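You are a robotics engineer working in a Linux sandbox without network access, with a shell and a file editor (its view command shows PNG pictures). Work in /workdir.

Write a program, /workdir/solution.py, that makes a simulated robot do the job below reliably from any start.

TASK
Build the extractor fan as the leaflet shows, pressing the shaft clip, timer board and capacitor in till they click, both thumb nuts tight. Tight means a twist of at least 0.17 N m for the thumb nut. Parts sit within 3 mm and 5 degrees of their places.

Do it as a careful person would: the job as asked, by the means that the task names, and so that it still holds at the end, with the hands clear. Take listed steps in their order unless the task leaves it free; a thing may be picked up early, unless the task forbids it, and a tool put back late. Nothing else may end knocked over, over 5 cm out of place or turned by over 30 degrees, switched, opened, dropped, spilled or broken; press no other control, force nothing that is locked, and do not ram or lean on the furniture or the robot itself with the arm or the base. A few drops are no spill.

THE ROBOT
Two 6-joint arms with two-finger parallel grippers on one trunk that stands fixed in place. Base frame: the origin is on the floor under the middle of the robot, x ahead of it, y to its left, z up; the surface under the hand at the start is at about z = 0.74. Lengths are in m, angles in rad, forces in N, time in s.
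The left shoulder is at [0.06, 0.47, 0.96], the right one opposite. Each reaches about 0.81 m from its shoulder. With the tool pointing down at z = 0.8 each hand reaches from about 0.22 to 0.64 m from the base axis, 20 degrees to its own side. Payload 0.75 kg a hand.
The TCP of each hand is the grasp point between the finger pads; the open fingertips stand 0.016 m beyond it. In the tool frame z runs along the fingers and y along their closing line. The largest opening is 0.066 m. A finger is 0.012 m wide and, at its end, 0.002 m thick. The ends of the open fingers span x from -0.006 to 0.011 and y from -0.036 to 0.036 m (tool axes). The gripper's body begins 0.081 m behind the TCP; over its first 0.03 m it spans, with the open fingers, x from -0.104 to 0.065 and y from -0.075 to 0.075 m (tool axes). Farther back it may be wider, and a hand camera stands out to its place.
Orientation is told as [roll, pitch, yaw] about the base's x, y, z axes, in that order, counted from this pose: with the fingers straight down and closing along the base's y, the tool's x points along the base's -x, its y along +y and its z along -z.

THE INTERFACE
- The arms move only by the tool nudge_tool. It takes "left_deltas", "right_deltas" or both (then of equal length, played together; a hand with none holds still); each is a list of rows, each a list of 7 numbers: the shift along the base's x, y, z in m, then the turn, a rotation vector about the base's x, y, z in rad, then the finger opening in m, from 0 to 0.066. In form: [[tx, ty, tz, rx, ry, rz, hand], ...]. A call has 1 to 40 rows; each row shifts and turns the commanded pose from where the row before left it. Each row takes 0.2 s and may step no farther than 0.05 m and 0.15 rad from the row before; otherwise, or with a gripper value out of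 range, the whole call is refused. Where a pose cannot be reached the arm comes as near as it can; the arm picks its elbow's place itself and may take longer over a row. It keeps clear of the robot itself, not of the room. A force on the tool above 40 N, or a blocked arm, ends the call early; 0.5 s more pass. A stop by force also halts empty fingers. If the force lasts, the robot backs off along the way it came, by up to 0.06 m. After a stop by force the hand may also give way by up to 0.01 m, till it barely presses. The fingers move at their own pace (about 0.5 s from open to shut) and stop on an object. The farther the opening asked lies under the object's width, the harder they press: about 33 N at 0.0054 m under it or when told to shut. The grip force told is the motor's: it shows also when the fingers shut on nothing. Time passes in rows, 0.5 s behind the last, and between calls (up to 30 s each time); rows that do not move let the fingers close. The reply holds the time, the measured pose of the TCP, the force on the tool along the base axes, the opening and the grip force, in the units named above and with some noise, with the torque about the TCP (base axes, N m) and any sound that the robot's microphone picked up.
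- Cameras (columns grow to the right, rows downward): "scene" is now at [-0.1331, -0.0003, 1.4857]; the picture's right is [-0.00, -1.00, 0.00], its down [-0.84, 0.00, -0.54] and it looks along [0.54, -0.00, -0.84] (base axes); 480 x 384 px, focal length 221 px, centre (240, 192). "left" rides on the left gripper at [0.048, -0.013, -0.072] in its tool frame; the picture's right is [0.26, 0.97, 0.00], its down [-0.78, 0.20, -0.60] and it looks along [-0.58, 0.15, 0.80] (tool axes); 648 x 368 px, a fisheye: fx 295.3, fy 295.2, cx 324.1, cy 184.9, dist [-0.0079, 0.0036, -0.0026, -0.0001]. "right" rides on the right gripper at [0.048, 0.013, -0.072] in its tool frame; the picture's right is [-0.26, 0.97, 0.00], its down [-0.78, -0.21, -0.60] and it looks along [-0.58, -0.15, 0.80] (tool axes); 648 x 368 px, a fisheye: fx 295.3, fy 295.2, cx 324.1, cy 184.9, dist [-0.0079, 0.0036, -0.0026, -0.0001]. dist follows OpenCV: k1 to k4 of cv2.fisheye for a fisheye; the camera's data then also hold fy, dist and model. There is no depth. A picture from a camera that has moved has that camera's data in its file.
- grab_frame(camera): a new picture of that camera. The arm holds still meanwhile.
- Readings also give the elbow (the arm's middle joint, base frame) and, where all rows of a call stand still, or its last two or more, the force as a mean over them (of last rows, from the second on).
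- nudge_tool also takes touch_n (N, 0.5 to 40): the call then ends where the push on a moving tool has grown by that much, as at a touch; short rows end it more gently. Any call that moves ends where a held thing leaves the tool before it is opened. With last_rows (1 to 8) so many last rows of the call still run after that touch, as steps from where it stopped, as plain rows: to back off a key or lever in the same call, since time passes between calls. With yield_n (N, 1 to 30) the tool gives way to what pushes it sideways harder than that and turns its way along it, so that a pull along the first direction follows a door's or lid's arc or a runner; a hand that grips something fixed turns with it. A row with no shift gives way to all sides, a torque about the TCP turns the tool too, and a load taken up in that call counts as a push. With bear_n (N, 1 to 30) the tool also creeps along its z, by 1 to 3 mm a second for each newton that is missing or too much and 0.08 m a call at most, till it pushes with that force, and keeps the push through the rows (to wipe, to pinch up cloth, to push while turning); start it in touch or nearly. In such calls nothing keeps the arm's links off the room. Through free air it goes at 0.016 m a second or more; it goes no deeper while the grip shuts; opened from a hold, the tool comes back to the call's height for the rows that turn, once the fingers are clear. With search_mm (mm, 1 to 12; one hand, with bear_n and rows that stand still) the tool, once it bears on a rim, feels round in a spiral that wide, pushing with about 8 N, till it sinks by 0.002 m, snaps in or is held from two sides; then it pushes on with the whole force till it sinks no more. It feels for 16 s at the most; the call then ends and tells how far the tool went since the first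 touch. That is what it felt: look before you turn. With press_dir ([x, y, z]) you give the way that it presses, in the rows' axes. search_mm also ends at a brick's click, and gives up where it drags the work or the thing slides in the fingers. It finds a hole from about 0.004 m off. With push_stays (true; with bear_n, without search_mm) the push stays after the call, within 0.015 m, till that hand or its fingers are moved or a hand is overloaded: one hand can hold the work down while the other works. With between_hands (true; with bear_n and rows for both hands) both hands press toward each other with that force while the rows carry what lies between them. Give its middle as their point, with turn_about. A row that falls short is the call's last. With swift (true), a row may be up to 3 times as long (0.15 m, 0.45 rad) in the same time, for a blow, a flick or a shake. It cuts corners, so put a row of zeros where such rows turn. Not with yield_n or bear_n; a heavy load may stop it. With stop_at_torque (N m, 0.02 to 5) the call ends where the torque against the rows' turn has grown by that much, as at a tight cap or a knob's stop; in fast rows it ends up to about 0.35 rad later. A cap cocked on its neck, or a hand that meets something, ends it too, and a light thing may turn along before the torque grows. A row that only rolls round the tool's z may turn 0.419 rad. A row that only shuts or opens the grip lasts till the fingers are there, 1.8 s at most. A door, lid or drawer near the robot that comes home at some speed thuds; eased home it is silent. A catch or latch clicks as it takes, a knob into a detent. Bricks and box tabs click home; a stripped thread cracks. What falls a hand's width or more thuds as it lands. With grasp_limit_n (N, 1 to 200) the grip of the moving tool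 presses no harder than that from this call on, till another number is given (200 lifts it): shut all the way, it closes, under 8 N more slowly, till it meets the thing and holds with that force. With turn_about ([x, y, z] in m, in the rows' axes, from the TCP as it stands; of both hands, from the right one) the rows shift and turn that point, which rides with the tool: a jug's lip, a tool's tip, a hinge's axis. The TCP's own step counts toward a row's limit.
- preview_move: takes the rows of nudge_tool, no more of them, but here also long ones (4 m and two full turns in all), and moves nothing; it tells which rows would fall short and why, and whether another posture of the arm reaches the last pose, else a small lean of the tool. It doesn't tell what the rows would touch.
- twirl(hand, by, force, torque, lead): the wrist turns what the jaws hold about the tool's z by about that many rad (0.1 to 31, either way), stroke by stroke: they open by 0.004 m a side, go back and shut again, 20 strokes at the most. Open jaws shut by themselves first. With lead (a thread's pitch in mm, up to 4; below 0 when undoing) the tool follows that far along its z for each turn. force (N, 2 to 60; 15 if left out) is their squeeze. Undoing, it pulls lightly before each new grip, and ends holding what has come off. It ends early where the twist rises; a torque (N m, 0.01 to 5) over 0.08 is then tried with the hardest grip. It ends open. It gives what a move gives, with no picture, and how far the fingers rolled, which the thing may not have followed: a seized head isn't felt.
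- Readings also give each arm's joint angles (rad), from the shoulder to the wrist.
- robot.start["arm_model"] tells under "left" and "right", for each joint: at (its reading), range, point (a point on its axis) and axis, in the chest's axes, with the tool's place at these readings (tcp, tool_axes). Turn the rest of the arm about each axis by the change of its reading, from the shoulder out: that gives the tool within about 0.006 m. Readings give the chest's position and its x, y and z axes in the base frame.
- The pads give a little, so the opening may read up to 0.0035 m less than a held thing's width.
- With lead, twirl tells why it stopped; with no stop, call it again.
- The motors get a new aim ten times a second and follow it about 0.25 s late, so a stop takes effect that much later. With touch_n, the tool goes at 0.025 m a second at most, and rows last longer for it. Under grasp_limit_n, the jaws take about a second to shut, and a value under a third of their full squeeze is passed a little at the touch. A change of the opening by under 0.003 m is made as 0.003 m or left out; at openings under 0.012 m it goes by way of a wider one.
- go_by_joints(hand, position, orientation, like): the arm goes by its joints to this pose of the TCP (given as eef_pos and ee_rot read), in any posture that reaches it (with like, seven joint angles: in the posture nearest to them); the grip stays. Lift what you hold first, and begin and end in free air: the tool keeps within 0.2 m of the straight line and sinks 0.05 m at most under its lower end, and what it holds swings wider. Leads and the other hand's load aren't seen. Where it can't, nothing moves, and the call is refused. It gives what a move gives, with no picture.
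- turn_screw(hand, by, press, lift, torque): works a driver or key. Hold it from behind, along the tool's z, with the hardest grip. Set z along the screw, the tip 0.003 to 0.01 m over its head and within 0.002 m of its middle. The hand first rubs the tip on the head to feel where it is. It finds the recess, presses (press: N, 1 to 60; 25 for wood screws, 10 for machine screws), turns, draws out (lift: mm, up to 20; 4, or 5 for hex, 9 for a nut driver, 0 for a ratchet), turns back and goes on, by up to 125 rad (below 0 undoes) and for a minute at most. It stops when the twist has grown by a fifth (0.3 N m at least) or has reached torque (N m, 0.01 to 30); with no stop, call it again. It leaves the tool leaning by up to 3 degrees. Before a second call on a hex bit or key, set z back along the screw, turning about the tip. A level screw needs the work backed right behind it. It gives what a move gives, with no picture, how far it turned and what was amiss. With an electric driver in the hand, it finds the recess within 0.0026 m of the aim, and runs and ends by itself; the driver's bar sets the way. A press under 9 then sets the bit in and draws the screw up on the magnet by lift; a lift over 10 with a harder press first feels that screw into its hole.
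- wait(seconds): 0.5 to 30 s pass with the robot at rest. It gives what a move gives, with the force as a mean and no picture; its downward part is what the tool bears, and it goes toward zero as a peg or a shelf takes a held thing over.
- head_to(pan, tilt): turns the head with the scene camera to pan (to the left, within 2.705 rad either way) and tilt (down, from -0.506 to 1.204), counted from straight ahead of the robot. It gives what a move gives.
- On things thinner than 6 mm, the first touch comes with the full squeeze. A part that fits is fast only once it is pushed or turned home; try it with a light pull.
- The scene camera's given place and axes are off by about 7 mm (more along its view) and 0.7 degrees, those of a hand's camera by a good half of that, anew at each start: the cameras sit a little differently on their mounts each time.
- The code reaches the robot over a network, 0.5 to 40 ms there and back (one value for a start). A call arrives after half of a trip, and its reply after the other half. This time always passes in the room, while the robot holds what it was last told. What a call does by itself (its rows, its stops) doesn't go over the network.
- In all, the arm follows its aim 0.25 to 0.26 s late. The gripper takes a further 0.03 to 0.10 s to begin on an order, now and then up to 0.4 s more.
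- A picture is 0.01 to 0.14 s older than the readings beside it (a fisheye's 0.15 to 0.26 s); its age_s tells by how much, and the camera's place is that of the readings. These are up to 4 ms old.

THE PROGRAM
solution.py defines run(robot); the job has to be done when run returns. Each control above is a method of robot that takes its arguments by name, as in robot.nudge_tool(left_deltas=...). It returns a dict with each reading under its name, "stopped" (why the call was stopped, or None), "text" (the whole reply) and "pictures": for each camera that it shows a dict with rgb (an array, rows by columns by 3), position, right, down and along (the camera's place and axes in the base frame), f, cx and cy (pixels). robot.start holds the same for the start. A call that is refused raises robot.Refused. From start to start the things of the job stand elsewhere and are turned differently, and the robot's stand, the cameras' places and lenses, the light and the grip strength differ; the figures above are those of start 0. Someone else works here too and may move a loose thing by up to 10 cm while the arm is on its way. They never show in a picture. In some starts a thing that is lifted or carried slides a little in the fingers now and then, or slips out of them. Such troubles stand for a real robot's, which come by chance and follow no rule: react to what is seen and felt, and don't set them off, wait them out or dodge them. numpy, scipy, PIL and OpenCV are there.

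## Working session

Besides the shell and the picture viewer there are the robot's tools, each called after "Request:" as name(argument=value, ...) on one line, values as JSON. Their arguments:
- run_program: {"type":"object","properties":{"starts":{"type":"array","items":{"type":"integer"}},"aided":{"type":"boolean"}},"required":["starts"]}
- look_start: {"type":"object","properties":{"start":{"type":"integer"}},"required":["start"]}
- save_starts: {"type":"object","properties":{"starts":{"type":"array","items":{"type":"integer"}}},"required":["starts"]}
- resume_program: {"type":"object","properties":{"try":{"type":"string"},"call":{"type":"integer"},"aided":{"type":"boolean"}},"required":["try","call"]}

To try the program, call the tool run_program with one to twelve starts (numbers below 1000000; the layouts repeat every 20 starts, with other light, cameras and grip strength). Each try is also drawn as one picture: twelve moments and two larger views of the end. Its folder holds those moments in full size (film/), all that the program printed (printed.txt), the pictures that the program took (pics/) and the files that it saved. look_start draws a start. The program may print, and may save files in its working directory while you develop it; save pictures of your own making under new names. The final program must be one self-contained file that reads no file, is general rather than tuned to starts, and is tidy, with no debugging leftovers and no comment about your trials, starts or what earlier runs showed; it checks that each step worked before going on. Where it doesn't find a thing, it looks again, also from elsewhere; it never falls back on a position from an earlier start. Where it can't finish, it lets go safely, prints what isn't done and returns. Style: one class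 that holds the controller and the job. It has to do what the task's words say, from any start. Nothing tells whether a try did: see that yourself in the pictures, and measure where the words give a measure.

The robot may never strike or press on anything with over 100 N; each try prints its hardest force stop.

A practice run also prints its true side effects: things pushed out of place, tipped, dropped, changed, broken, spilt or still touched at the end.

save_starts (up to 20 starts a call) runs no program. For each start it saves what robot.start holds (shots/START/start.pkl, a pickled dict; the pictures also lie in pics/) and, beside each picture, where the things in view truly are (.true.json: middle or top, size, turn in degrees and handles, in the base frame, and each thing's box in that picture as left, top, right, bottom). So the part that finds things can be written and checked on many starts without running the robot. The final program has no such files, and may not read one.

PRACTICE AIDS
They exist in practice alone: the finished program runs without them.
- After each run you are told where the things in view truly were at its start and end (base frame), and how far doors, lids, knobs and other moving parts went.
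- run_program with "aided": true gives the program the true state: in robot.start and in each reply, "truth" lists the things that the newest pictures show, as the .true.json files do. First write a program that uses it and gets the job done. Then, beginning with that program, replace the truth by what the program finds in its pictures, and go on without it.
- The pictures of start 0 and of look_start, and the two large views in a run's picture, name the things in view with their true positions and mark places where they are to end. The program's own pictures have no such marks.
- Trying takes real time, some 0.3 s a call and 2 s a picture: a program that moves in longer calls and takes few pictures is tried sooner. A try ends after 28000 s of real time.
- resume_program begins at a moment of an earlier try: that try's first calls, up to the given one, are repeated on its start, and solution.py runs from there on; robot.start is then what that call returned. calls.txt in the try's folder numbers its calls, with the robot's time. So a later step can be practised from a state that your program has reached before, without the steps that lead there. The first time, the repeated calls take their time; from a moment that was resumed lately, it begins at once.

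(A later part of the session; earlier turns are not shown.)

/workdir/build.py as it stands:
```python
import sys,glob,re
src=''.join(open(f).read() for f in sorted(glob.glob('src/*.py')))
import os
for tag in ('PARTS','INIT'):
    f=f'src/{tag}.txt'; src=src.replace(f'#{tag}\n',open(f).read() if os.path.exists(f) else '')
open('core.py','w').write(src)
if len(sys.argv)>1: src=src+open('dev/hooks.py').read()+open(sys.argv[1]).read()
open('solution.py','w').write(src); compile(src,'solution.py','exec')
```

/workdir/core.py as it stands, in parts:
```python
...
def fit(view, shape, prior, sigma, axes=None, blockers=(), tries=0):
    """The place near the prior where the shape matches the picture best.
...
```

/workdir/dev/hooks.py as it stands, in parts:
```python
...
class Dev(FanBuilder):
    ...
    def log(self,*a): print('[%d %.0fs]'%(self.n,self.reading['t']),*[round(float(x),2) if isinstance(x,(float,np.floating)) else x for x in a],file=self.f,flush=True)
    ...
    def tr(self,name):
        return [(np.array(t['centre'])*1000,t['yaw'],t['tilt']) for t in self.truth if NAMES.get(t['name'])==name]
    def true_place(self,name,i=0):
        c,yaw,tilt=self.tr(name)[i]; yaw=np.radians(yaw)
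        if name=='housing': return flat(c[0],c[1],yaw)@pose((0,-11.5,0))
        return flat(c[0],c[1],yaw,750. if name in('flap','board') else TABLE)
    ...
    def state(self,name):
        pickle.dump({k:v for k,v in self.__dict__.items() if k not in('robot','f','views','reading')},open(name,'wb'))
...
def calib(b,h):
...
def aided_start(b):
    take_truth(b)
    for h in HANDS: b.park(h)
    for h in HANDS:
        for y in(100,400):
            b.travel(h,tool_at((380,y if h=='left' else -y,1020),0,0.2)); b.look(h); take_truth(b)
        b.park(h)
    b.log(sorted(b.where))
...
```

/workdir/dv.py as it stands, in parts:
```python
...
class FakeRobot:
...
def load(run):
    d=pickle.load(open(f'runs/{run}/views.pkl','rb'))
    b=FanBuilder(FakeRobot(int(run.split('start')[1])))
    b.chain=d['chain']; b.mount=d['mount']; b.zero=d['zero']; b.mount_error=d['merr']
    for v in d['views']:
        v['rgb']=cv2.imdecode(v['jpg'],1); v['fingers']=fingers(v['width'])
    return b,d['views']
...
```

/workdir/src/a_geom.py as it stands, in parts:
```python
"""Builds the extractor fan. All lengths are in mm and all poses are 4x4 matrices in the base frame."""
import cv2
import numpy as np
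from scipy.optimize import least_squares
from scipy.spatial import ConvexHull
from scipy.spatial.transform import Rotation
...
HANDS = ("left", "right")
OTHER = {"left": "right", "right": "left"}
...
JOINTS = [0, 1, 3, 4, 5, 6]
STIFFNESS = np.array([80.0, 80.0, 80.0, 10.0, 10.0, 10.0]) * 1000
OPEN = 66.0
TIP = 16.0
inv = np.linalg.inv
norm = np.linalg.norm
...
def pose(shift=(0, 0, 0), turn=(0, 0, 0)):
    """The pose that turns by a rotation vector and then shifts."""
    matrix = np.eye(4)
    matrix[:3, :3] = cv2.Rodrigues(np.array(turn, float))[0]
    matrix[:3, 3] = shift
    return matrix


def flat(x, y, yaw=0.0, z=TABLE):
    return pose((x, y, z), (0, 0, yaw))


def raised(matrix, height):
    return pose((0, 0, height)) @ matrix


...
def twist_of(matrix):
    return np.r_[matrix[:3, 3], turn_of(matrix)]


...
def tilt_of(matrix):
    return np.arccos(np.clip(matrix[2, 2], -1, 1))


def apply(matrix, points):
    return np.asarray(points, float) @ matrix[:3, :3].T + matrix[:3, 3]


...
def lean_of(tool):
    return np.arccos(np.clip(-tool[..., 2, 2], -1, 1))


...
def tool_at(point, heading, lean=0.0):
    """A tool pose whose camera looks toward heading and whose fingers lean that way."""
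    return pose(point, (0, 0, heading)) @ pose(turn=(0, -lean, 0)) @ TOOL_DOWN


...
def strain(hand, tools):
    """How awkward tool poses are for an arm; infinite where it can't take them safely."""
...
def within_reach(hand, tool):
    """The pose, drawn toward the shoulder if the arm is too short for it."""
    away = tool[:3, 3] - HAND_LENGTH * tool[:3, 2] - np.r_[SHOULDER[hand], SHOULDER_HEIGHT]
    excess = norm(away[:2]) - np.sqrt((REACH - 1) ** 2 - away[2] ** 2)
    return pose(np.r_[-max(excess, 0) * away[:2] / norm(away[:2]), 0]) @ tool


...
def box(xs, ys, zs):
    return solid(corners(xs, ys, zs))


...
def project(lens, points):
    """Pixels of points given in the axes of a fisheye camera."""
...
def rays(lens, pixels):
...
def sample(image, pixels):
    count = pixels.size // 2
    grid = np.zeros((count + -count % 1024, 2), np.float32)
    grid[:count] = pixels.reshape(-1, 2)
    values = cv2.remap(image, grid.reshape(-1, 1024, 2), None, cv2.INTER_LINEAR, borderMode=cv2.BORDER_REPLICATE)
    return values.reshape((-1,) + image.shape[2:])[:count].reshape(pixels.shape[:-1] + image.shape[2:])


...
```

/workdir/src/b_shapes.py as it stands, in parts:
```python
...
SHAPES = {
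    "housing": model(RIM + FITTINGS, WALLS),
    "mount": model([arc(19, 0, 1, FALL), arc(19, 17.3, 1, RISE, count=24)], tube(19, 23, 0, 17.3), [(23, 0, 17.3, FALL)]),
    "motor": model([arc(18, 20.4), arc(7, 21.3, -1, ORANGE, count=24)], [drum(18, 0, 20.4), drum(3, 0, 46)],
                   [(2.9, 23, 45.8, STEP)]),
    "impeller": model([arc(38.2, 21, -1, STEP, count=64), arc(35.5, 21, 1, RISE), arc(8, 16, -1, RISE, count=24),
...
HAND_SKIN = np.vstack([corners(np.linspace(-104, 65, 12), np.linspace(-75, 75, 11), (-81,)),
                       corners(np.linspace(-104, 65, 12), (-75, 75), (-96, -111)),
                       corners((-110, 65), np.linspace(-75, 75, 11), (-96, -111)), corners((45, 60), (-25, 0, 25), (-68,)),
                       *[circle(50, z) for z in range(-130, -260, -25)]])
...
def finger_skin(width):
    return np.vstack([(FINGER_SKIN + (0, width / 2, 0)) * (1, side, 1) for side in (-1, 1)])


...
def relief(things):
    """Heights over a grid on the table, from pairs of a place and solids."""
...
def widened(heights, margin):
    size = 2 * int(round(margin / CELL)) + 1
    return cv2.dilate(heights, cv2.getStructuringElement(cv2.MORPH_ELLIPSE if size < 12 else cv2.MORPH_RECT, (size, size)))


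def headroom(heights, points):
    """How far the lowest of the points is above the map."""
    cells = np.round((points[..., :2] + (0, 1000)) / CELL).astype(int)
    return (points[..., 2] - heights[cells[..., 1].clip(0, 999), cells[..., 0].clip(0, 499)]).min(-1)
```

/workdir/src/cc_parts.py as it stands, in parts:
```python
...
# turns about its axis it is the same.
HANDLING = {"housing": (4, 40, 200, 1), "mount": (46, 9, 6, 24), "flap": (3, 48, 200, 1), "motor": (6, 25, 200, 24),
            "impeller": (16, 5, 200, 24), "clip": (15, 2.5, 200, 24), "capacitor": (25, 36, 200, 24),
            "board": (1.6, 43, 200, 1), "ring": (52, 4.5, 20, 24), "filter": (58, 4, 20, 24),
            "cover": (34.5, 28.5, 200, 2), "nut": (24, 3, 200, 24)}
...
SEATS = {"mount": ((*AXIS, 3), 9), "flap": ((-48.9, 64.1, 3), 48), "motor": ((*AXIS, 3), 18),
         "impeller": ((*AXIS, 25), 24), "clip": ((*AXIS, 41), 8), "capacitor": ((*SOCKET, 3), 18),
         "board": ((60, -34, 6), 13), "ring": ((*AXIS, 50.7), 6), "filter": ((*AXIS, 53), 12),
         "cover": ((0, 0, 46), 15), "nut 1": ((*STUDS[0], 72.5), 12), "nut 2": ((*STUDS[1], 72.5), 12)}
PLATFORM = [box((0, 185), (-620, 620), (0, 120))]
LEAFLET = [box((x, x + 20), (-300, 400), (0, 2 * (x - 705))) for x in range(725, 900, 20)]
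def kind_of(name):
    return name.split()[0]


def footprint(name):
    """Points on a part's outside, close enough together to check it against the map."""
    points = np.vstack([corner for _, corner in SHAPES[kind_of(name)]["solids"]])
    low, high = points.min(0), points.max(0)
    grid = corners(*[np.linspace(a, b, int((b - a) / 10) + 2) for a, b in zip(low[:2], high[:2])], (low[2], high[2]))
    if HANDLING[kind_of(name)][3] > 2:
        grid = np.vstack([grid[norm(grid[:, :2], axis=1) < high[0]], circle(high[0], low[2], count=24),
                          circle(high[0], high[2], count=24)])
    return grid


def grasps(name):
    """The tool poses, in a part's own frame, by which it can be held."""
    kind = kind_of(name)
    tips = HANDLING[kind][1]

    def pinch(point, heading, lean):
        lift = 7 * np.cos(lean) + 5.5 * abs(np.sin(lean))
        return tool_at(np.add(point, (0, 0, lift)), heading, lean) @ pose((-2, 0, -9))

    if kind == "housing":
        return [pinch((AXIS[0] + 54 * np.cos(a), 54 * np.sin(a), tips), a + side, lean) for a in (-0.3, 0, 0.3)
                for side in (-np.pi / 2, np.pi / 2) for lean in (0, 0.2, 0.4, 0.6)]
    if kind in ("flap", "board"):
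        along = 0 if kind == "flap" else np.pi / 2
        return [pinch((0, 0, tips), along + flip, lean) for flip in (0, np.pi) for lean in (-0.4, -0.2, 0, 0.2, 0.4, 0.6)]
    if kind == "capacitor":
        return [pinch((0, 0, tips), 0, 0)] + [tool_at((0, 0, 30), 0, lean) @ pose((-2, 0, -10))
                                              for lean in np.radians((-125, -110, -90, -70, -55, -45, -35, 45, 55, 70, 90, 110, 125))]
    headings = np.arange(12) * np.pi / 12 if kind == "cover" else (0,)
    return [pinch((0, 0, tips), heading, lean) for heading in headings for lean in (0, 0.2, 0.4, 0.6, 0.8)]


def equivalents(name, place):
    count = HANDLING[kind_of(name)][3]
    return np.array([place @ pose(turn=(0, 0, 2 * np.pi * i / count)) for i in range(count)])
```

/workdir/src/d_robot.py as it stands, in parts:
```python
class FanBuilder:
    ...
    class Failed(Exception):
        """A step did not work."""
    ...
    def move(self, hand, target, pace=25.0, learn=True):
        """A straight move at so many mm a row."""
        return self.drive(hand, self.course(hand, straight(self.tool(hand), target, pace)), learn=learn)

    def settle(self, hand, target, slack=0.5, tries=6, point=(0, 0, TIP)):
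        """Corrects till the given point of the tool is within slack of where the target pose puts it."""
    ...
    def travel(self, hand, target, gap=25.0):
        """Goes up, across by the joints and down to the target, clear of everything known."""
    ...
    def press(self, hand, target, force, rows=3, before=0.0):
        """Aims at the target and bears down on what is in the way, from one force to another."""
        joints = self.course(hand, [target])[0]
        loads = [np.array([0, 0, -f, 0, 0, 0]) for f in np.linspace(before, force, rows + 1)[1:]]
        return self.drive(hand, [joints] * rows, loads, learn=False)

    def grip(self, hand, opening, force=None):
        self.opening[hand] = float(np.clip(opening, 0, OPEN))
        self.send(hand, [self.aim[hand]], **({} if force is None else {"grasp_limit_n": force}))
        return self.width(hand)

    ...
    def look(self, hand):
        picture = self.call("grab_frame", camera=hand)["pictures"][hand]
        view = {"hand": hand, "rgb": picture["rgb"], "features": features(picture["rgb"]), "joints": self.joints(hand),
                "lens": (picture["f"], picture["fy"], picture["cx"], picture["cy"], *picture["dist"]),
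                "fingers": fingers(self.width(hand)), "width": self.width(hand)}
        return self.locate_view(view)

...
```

View /workdir/pics/m.png

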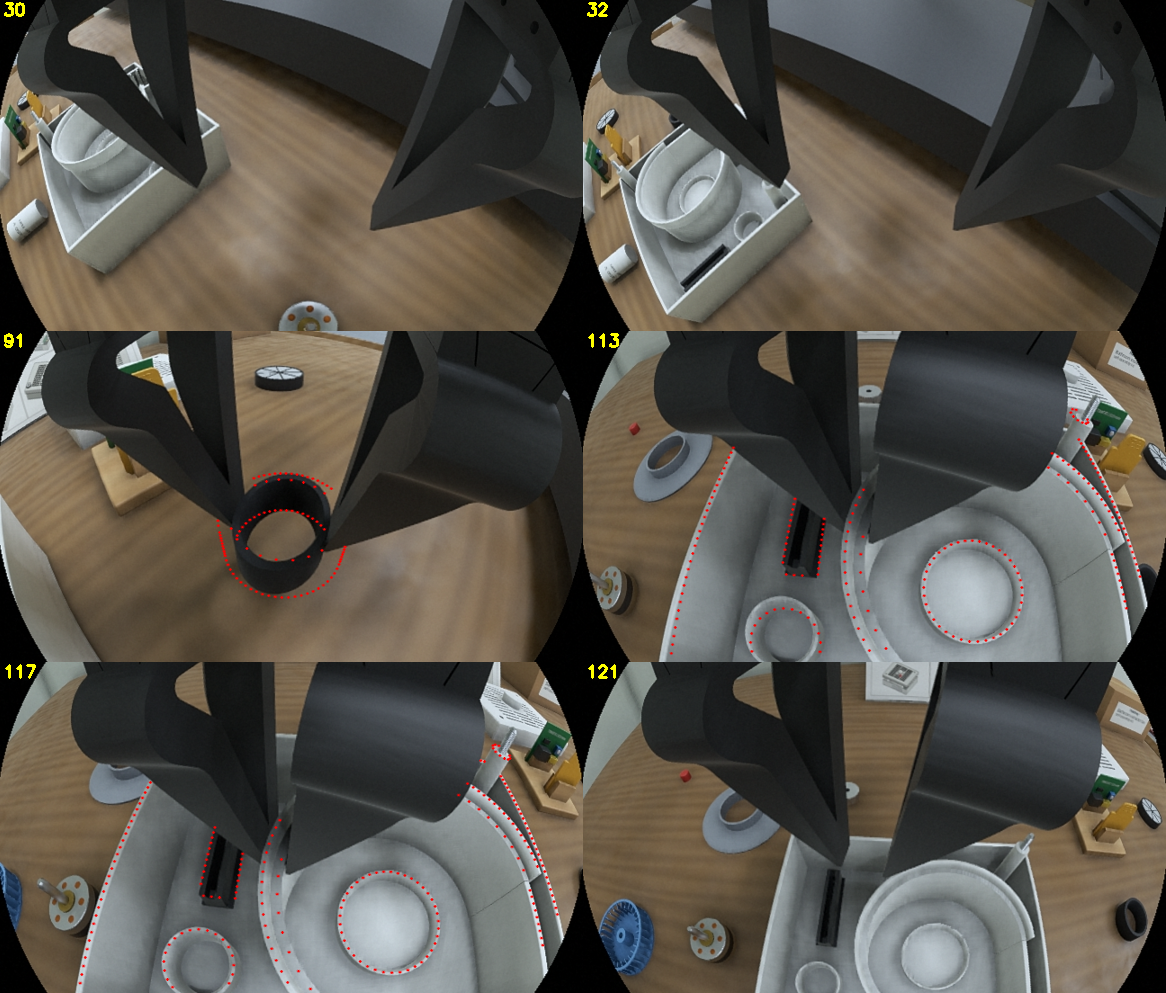

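```bash
cd /workdir && cat > t20.py <<'E'
from dv import *
b,V=load('009_start16')
def ray(v,px):
    u=np.array([647-px[0]/0.9,367-px[1]/0.9]); d=v['camera'][:3,:3]@rays(v['lens'],u); return v['camera'][:3,3],d
for n,pts in((30,[(300,22),(380,46),(300,62),(380,95)]),(32,[(860-583,77),(950-583,115),(860-583,118),(950-583,165)])):
    v=[v for v in V if v['n']==n][0]
    for p in pts:
        c,d=ray(v,p); print(n,p,[round((c+d*(z-c[2])/d[2])[0]) for z in(740,780,800,820,840,860)])
for s in(16,12,0,3,4):
    p=FakeRobot(s).start['pictures']['scene']; R=np.array([p[k] for k in('right','down','along')]); c=np.array(p['position'])*1000
    X=np.arange(150,280.); Q=(np.c_[X,0*X-200,0*X+740]-c)@R.T; u=(Q[:,:2]/Q[:,2:]*p['f']+(p['cx'],p['cy'])).astype(np.float32)
    g=sample(p['rgb'].astype(np.float32),u); x=X[np.argmax(np.gradient(g[:,0]-g[:,2]))]
    print(s,c,x,[round(c[0]+(x-c[0])*(c[2]-z)/(c[2]-740)) for z in(740,780,800,820,840,860)])
E
python3 t20.py
```

```text
30 (300, 22) [6, 82, 120, 158, 196, 234]
30 (380, 46) [-12, 68, 108, 147, 187, 227]
30 (300, 62) [120, 172, 198, 224, 250, 276]
30 (380, 95) [112, 165, 192, 219, 246, 273]
32 (277, 77) [101, 142, 163, 184, 205, 225]
32 (367, 115) [84, 129, 151, 173, 196, 218]
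32 (277, 118) [166, 196, 211, 226, 241, 256]
32 (367, 165) [155, 187, 203, 219, 235, 251]
16 [-129.8   24.  1494. ] 217.0 [217, 199, 189, 180, 171, 162]
12 [-120.9    8.7 1502.4] 225.0 [225, 207, 198, 189, 180, 171]
0 [-133.1   -0.3 1485.7] 234.0 [234, 214, 204, 195, 185, 175]
3 [-122.     4.8 1500.2] 214.0 [214, 196, 187, 179, 170, 161]
4 [-135.1   19.1 1486.1] 214.0 [214, 195, 186, 177, 167, 158]
```

```bash
cd /workdir && cat > t20.py <<'E'
from dv import *
b,V=load('009_start16')
for n in(30,32):
    v=[v for v in V if v['n']==n][0]; c=v['camera'][:3,3]
    a=np.radians(np.arange(15,70,.1)); P=c+100*np.c_[-np.cos(a),-0.45*np.cos(a)*np.ones_like(a),-np.sin(a)]
    u=project(v['lens'],apply(inv(v['camera']),P)); g=sample(cv2.GaussianBlur(v['rgb'].astype(np.float32),(0,0),1),u.astype(np.float32))
    for name,i in(('top',np.argmin(np.gradient(g[:,2]))),('bot',np.argmax(np.gradient(np.log(g[:,0]/g[:,2]))))):
        print(n,name,c,u[i],[round(c[0]-(c[2]-z)/np.tan(a[i])) for z in(740,780,800,820,840,860)])
E
python3 t20.py
```

```text
30 top [368.65 362.8  931.15] [245.41 324.11] [-11, 68, 108, 148, 187, 227]
30 bot [368.65 362.8  931.15] [257.07 258.14] [142, 190, 213, 237, 261, 284]
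32 top [336.97 336.66 967.14] [259.07 261.56] [65, 113, 137, 161, 185, 209]
32 bot [336.97 336.66 967.14] [271.35 204.07] [155, 187, 203, 219, 235, 251]
```

```bash
cd /workdir && python3 - <<'E'
s=open('src/a_geom.py').read()
s=s.replace("np.array([80.0, 80.0, 80.0, 10.0, 10.0, 10.0]) * 1000","np.array([200.0, 200.0, 260.0, 55.0, 55.0, 55.0]) * 1000")
open('src/a_geom.py','w').write(s)
s=open('src/cc_parts.py').read()
s=s.replace("box((0, 185), (-620, 620), (0, 120))","box((0, 183), (-620, 620), (0, 98))")
s=s.replace('"mount": (46, 9, 6, 24)','"mount": (4, 10, 15, 24)')
s=s.replace('''    headings = np''','''    if kind == "mount":
        return [pinch((0, 21, tips), 0, lean) for lean in (0, 0.2, 0.4, 0.6, 0.8)]
    headings = np''')
s=s.replace("@ pose((-2, 0, -9))","@ pose((0 if kind == \"nut\" else -2, 0, -9))")
s+='''
def rests(name, x, y):
    """The ways in which a part can lie at a spot on the table."""
    turns = np.arange(12) * np.pi / 6
    if name == "capacitor":
        return [flat(x, y)] + [flat(x, y, yaw) @ LYING for yaw in turns]
    if name in ("cover", "housing"):
        return [flat(x, y, yaw) for yaw in turns[:6 if name == "cover" else 12]]
    return [] if name in ("flap", "board") else [flat(x, y)]

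'''
s=s.replace("PLATFORM =","LYING = pose((0, 0, 12.5), (0, np.pi / 2, 0)) @ pose((0, 0, -27))\nPLATFORM =")
s=s.replace("def footprint(name)","@cache\ndef footprint(name)").replace("def grasps(name)","@cache\ndef grasps(name)")
open('src/cc_parts.py','w').write(s)
s=open('src/a_geom.py').read()
s=s.replace("import cv2\n","from functools import cache\n\nimport cv2\n",1).replace("from scipy.spatial import","from scipy.sparse.csgraph import dijkstra\nfrom scipy.spatial import",1)
open('src/a_geom.py','w').write(s)
E
cat > src/e_handle.py <<'E'

    # ------------------------------------------------------------ planning

    def heights(self, *without):
        things = [(flat(0, 0), PLATFORM + LEAFLET)]
        return relief(things + [(place, SHAPES[kind_of(name)]["solids"]) for name, place in self.where.items()
                                if name not in without])

    def maps(self, *without):
        """Height maps for the fingers (tight and roomy) and for the rest of the hand."""
        heights = self.heights(*without)
        return [widened(heights, margin) for margin in (2, 6, 8)]

    def blockers(self, view, *without):
        things = [(place, SHAPES[kind_of(name)]["solids"]) for name, place in self.where.items()
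                  if name not in without and norm(place[:2, 3] - view["camera"][:2, 3]) < 350]
        held = self.held[view["hand"]]
        if held and held[0] not in without:
            things.append((view["tool"] @ held[1], SHAPES[kind_of(held[0])]["solids"]))
        return things

    def gape(self, name):
        return min(OPEN, HANDLING[kind_of(name)][0] + 14)

    def options(self, hand, name, place, maps, lean_cost=2.0, holds=None):
        """For each grasp of a part at a place: the least cost and the tool pose that has it."""
        holds = np.array(grasps(name) if holds is None else holds)
        tools = equivalents(name, place)[None] @ holds[:, None]
        every = tools.reshape(-1, 4, 4)
        costs = (strain(hand, every) + strain(hand, raised(every, 45))) / 2 + lean_cost * lean_of(every) ** 2 \
            + np.where(np.abs(every[:, 2, 1]) > 0.14, np.inf, 0)
        costs, skin = costs.reshape(len(holds), -1), finger_skin(self.gape(name))
        least, chosen = np.full(len(holds), np.inf), tools[:, 0].copy()
        for i in range(len(holds)):
            for k in np.argsort(costs[i]):
                if costs[i, k] >= least[i]:
                    break
                tight, roomy, wide = (headroom(heights, apply(tools[i, k], points))
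                                      for heights, points in zip(maps, (skin, skin, HAND_SKIN)))
                cost = costs[i, k] + (np.inf if tight < 0.3 or wide < 4 else (roomy < 0.3) + 0.5 * (wide < 15))
                if cost < least[i]:
                    least[i], chosen[i] = cost, tools[i, k]
        return least, chosen

    def free_places(self, name, keep_off=()):
        """Places on the table, within reach, where a part could be put down."""
        big = name in ("cover", "housing")
        things = [(place, SHAPES["housing"]["solids"]) for place in keep_off]
        heights = widened(np.maximum(self.heights(name), relief(things)), 22)
        step = 60 if big or name == "capacitor" else 30
        places = [place for x in range(240, 560, step) for y in range(-420, 421, step) for place in rests(name, x, y)]
        return [place for place in places if headroom(heights, apply(place, footprint(name))) > -1]

    def route(self, name, goals, lean_cost, keep_off=()):
        """The first leg of the best way to one of the goals, by regrasping on the table if need be.

        It gives the hand, its pose at the pick, the place to go to and whether that is a goal."""
        maps = self.maps(name)

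        def rate(place, lean):
            costs, tools = zip(*[self.options(hand, name, place, maps, lean) for hand in HANDS])
            return np.concatenate(costs), np.concatenate(tools)

        places = [self.where[name], *goals]
        here, tools = rate(places[0], 2.0)
        costs = [here] + [rate(goal, lean_cost)[0] for goal in goals]
        if min((here + cost).min() for cost in costs[1:]) > here.min() + min(c.min() for c in costs[1:]) + RELAY_COST:
            places += self.free_places(name, keep_off)
            costs += [rate(place, 2.0)[0] + 0.2 for place in places[len(costs):]]
        costs, spots = np.array(costs), np.array([place[:2, 3] for place in places])
        legs = np.array([(cost + costs).min(1) + norm(spots - spot, axis=1) / 600 for cost, spot in zip(costs, spots)])
        totals, before = dijkstra(legs + RELAY_COST, indices=0, return_predecessors=True)
        end = first = 1 + totals[1:1 + len(goals)].argmin()
        if not np.isfinite(totals[end]):
            raise self.Failed(f"there is no way to carry the {name}")
        while before[first] != 0:
            first = before[first]
        best = (costs[0] + costs[first]).argmin()
        self.note("route", name, HANDS[2 * best // len(here)], totals[end], lean_of(tools[best]), places[first][:3, 3], first == end)
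        return HANDS[2 * best // len(here)], tools[best], places[first], first == end

    def seat(self, name):
        """Where a part belongs; the impeller and the clip go where the shaft was seen."""
        point = np.array(SEATS[name][0], float)
        base = {"impeller": "motor", "clip": "impeller", "filter": "ring"}.get(name)
        if base in self.fitted:
            point[:2] = apply(inv(self.where["housing"]), self.where[base][:3, 3])[:2]
        return self.where["housing"] @ pose(point)

    # ------------------------------------------------------------ handling

    def park(self, hand):
        target = tool_at((300, 540 if hand == "left" else -540, 960), 0)
        if norm(self.tool(hand)[:3, 3] - target[:3, 3]) > 40:
            self.travel(hand, target)

    def put(self, name, place):
        """Notes where a part is; what is fitted goes along with the housing."""
        if name == "housing" and name in self.where:
            for other in self.fitted:
                self.where[other] = place @ inv(self.where[name]) @ self.where[other]
        self.where[name] = place

    def spot(self, view, name, sigma, tries=600):
        """Measures a part that lies near its known place; tells whether it is there."""
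        place = self.where[name]
        axes = pose(apply(place, footprint(name).mean(0)))
        found = fit(view, SHAPES[kind_of(name)], place, np.array(sigma, float), axes, self.blockers(view, name), tries)
        self.note("spot", name, found)
        if found["match"] < 0.35:
            return False
        self.put(name, found["place"])
        return True

    def check_hold(self, hand, view, sigma=(1.5, 0.6, 1.5, 1, 3, 1)):
        """Measures how the part lies in the fingers; tells whether it is still there."""
        name, hold = self.held[hand]
        found = fit(view, SHAPES[kind_of(name)], view["tool"] @ hold, np.array(sigma, float), view["tool"] @ pose((2, 0, 9)),
                    self.blockers(view, name), 600)
        self.note("hold", name, found)
        if found["match"] < 0.3:
            return False
        self.held[hand] = name, inv(view["tool"]) @ found["place"]
        return True

    def pick(self, hand, name, tool):
        """Takes a part, looking at it on the way, and lifts it a little."""
        width, _, squeeze, _ = HANDLING[kind_of(name)]
        self.park(OTHER[hand])
        hold = inv(tool) @ self.where[name]
        rise = apply(self.where[name], footprint(name))[:, 2].max() + 12 - apply(tool, (7, 0, TIP))[2]
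        self.opening[hand] = OPEN
        self.travel(hand, within_reach(hand, raised(tool, rise + 12)))
        loose = name in ("flap", "board")
        if not self.spot(self.look(hand), name, (5, 5, 1, 0.3 + loose, 0.3 + loose, 4)):
            raise self.Failed(f"the {name} is not where it was")
        self.opening[hand] = self.gape(name)
        self.settle(hand, raised(self.where[name] @ inv(hold), rise - 6), 1.0, 3)
        self.spot(self.look(hand), name, (1.5, 1.5, 1, 0.3, 0.3, 1))
        tool = self.where[name] @ inv(hold)
        self.move(hand, raised(tool, 3), 6)
        self.settle(hand, tool, 0.6, 4)
        self.look(hand)
        got = self.grip(hand, 0, squeeze)
        self.held[hand] = name, inv(self.tool(hand)) @ self.where.pop(name)
        self.note("grip", name, got, self.reading[hand + "_finger_force"], twist_of(inv(tool) @ self.tool(hand)))
        self.move(hand, within_reach(hand, raised(self.tool(hand), 30)), 6)
        return self.check_hold(hand, self.look(hand), (3, 1, 2, 2, 4, 4) if name == "housing" else (1.5, 0.6, 1.5, 1, 3, 1))

    def release(self, hand, rise=35):
        name, hold = self.held[hand]
        self.where[name], self.held[hand] = self.tool(hand) @ hold, None
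        self.grip(hand, self.width(hand) + 10)
        self.move(hand, within_reach(hand, raised(self.tool(hand), rise)), 8)

    def posed(self, hand, place):
        """The best of the like places for the part in the hand."""
        name, hold = self.held[hand]
        cost, tool = self.options(hand, name, place, self.maps(), holds=[inv(hold)])
        if not np.isfinite(cost[0]):
            tools = equivalents(name, place) @ inv(hold)
            tool = [tools[np.argmin(strain(hand, tools) + 10 * np.abs(tools[:, 2, 1]))]]
            self.note("no clear pose")
        return tool[0] @ hold

    def load(self, hand):
        return self.reading[hand + "_mean force"][2]

    def lower(self, hand, target, force=5.0, step=5.0):
        """Goes down toward the target till something bears that force; tells how far above it the tool stays."""
        free = self.load(hand)
        for _ in range(30):
            gap = self.tool(hand)[2, 3] - target[2, 3]
            if gap < 0.3 or self.load(hand) - free > force:
                break
            self.move(hand, raised(target, max(gap - step, -1)), 1.5, learn=False)
            self.note("lower", self.tool(hand)[:3, 3] - target[:3, 3], self.reading[hand + "_mean force"])
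        return self.tool(hand)[2, 3] - target[2, 3]

    def bear(self, hand, target, force):
        """Presses down, following what gives way; tells how far above the target the tool ends."""
        before = 0.0
        for level in [*np.linspace(0, force, 2 + int(force / 8))[1:], force]:
            gap = self.tool(hand)[2, 3] - target[2, 3]
            self.press(hand, raised(target, gap), level, 3, before)
            before = level
            self.note("bear", level, self.tool(hand)[:3, 3] - target[:3, 3], self.reading[hand + "_mean force"])
        gap = self.tool(hand)[2, 3] - target[2, 3]
        self.press(hand, self.tool(hand), 1, 2, before)
        return gap

    def set_down(self, hand, place):
        name = self.held[hand][0]
        place = self.posed(hand, place)
        self.travel(hand, raised(place, 10) @ inv(self.held[hand][1]))
        self.check_hold(hand, self.look(hand))
        tool = place @ inv(self.held[hand][1])
        self.settle(hand, raised(tool, 4), 1.0, 2)
        self.lower(hand, raised(tool, -3), 3 + 4 * (name == "housing"), 3)
        self.release(hand)
        self.where[name] = place

    def bring(self, name, goals, lean_cost, keep_off=()):
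        """Takes a part, regrasping it as needed, till a hand holds it in a way fit for one of the goals."""
        for _ in range(5):
            hand, tool, place, final = self.route(name, goals(), lean_cost, keep_off)
            self.pick(hand, name, tool)
            if final:
                return hand, place
            self.set_down(hand, place)
        raise self.Failed(f"the {name} could not be brought near")

    def insert(self, hand, name):
        """Lowers the held part into its seat; tells how far above it the part stays."""
        entry = SEATS[name][1]
        turn = inv(self.seat(name)) @ self.posed(hand, self.seat(name))

        def target(height=0.0):
            return raised(self.seat(name) @ turn @ inv(self.held[hand][1]), height)

        self.travel(hand, within_reach(hand, target(max(entry + 15, 70 - SEATS[name][0][2]))))
        for sigma in ((3, 3, 1, 0.3, 0.3, 2), (1, 1, 0.5, 0.2, 0.2, 0.5)):
            view = self.look(hand)
            self.check_hold(hand, view)
            self.spot(view, "housing", sigma)
            self.settle(hand, target(entry + 12), 1.0, 2)
            self.settle(hand, target(entry + 4), 0.4, 5, self.held[hand][1][:3, 3])
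        self.look(hand)
        gap = self.lower(hand, target(-2), 6) - 2
        self.note("inserted", name, gap)
        self.look(hand)
        return target(), gap

    def fit_part(self, name, force):
        hand, _ = self.bring(name, lambda: [self.seat(name)], 12.0)
        target, gap = self.insert(hand, name)
        self.sounds = ""
        gap = self.bear(hand, target, force)
        self.note("pressed", name, gap, self.sounds)
        self.check_hold(hand, self.look(hand), (2, 1, 4, 2, 3, 2))
        self.release(hand)
        self.fitted.append(name)
        self.grip(hand, OPEN)
        view = self.look(hand)
        self.spot(view, "housing", (2, 2, 1, 0.3, 0.3, 1))
        self.spot(view, name, (2, 2, 2, 1.5, 1.5, 1.5))
        self.note("seated", name, twist_of(inv(self.where["housing"]) @ self.where[name])[:3], np.degrees(tilt_of(self.where[name])))

    def note(self, *what):
        pass
E
sed -i 's/^LYING = /RELAY_COST = 1.5\nLYING = /' src/cc_parts.py
cat > dev/e3.py <<'E'
def true_rel(b,n):
    if b.tr(kind_of(n)) and b.tr('housing'):
        for c,yaw,tilt in b.tr(kind_of(n)): b.log('TRUE',n,apply(inv(b.true_place('housing')),c),round(yaw-b.tr('housing')[0][1]),tilt,'H',b.tr('housing')[0][:2])
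def experiment(b):
    aided_start(b); calib(b,'left'); b.park('left'); calib(b,'right')
    for n,f in(('mount',6),('flap',4),('motor',8),('impeller',6),('clip',24),('capacitor',24),('board',24),('ring',3),('filter',5),('cover',4)):
        b.log('=====',n); b.state(f'state{b.n}.pkl')
        try: b.fit_part(n,f); true_rel(b,n)
        except b.Failed as e: b.log('FAILED',e)
E
python3 build.py dev/e3.py
```

```text
(no output)
```

Request:
run_program(starts=[16,12], aided=true)

```text
start 16: the program ran to its end; ended at 653 s after 442 calls; force stops 0; side effects: none; picture: runs/010_start16/film.png
truly, at the start (base frame, m): fan housing middle [0.354, 0.134, 0.782], turned 88.0 degrees; draught flap middle [0.433, -0.056, 0.781], turned -101.0 degrees; rubber motor mount middle [0.323, -0.045, 0.748], turned 155.0 degrees; fan motor middle [0.358, 0.362, 0.763], turned -85.0 degrees; blue impeller middle [0.345, 0.48, 0.75], turned 0.0 degrees; grey inlet ring middle [0.503, 0.365, 0.747], turned -22.0 degrees; round lint filter middle [0.468, -0.245, 0.747], turned 0.0 degrees; grille cover middle [0.609, -0.123, 0.76], turned 88.0 degrees; timer board middle [0.474, -0.064, 0.779], turned 169.0 degrees; capacitor middle [0.503, 0.101, 0.752], turned 170.0 degrees; thumb nut middle [0.514, 0.248, 0.747], turned 5.0 degrees; thumb nut middle [0.561, 0.155, 0.747], turned 56.0 degrees; small slotted holder middle [0.456, -0.061, 0.756], turned -101.0 degrees
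truly, at the end (base frame, m): fan housing middle [0.353, 0.133, 0.782], turned 88.0 degrees; draught flap middle [0.433, -0.056, 0.781], turned -101.0 degrees; grey inlet ring middle [0.364, 0.111, 0.797], turned -62.0 degrees; round lint filter middle [0.364, 0.11, 0.8], turned 43.0 degrees; grille cover middle [0.365, 0.133, 0.807], turned 88.0 degrees; red shaft clip middle [0.531, 0.52, 0.746], turned 165.0 degrees; timer board middle [0.474, -0.064, 0.779], turned 169.0 degrees; capacitor middle [0.34, 0.194, 0.771], turned -72.0 degrees; thumb nut middle [0.514, 0.248, 0.747], turned 5.0 degrees; thumb nut middle [0.561, 0.155, 0.747], turned 56.0 degrees; small slotted holder middle [0.456, -0.061, 0.756], turned -101.0 degrees

start 12: the program ran to its end; ended at 764 s after 523 calls; force stops 0; side effects: none; picture: runs/010_start12/film.png
truly, at the start (base frame, m): fan housing middle [0.374, 0.075, 0.782], turned 102.0 degrees; draught flap middle [0.365, -0.104, 0.781], turned -87.0 degrees; rubber motor mount middle [0.471, 0.27, 0.748], turned -172.0 degrees; fan motor middle [0.522, 0.168, 0.763], turned -161.0 degrees; blue impeller middle [0.355, 0.378, 0.75], turned 155.0 degrees; grey inlet ring middle [0.578, 0.362, 0.747], turned -7.0 degrees; round lint filter middle [0.338, -0.283, 0.747], turned -129.0 degrees; grille cover middle [0.51, -0.273, 0.76], turned -75.0 degrees; red shaft clip middle [0.543, -0.004, 0.746], turned -178.0 degrees; timer board middle [0.406, -0.102, 0.779], turned -177.0 degrees; capacitor middle [0.571, -0.113, 0.752], turned 86.0 degrees; thumb nut middle [0.408, 0.234, 0.747], turned -38.0 degrees; thumb nut middle [0.609, 0.159, 0.747], turned 51.0 degrees; small slotted holder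 middle [0.388, -0.103, 0.756], turned -87.0 degrees
truly, at the end (base frame, m): fan housing middle [0.376, 0.07, 0.782], turned 101.0 degrees; draught flap middle [0.363, -0.104, 0.781], turned -87.0 degrees; rubber motor mount middle [0.392, 0.051, 0.756], turned -7.0 degrees; fan motor middle [0.392, 0.05, 0.767], turned 171.0 degrees; blue impeller middle [0.294, 0.375, 0.75], turned 154.0 degrees; grey inlet ring middle [0.391, 0.051, 0.797], turned -50.0 degrees; round lint filter middle [0.392, 0.051, 0.8], turned -21.0 degrees; grille cover middle [0.387, 0.072, 0.806], turned -79.0 degrees; red shaft clip middle [0.392, 0.05, 0.788], turned -154.0 degrees; timer board middle [0.408, 0.143, 0.775], turned 102.0 degrees; capacitor middle [0.35, 0.126, 0.771], turned 76.0 degrees; thumb nut middle [0.408, 0.234, 0.747], turned -38.0 degrees; thumb nut middle [0.609, 0.159, 0.747], turned 51.0 degrees; small slotted holder middle [0.386, -0.102, 0.756], turned -87.0 degrees; leaflet middle [0.822, 0.067, 0.873], turned -84.0 degrees
```

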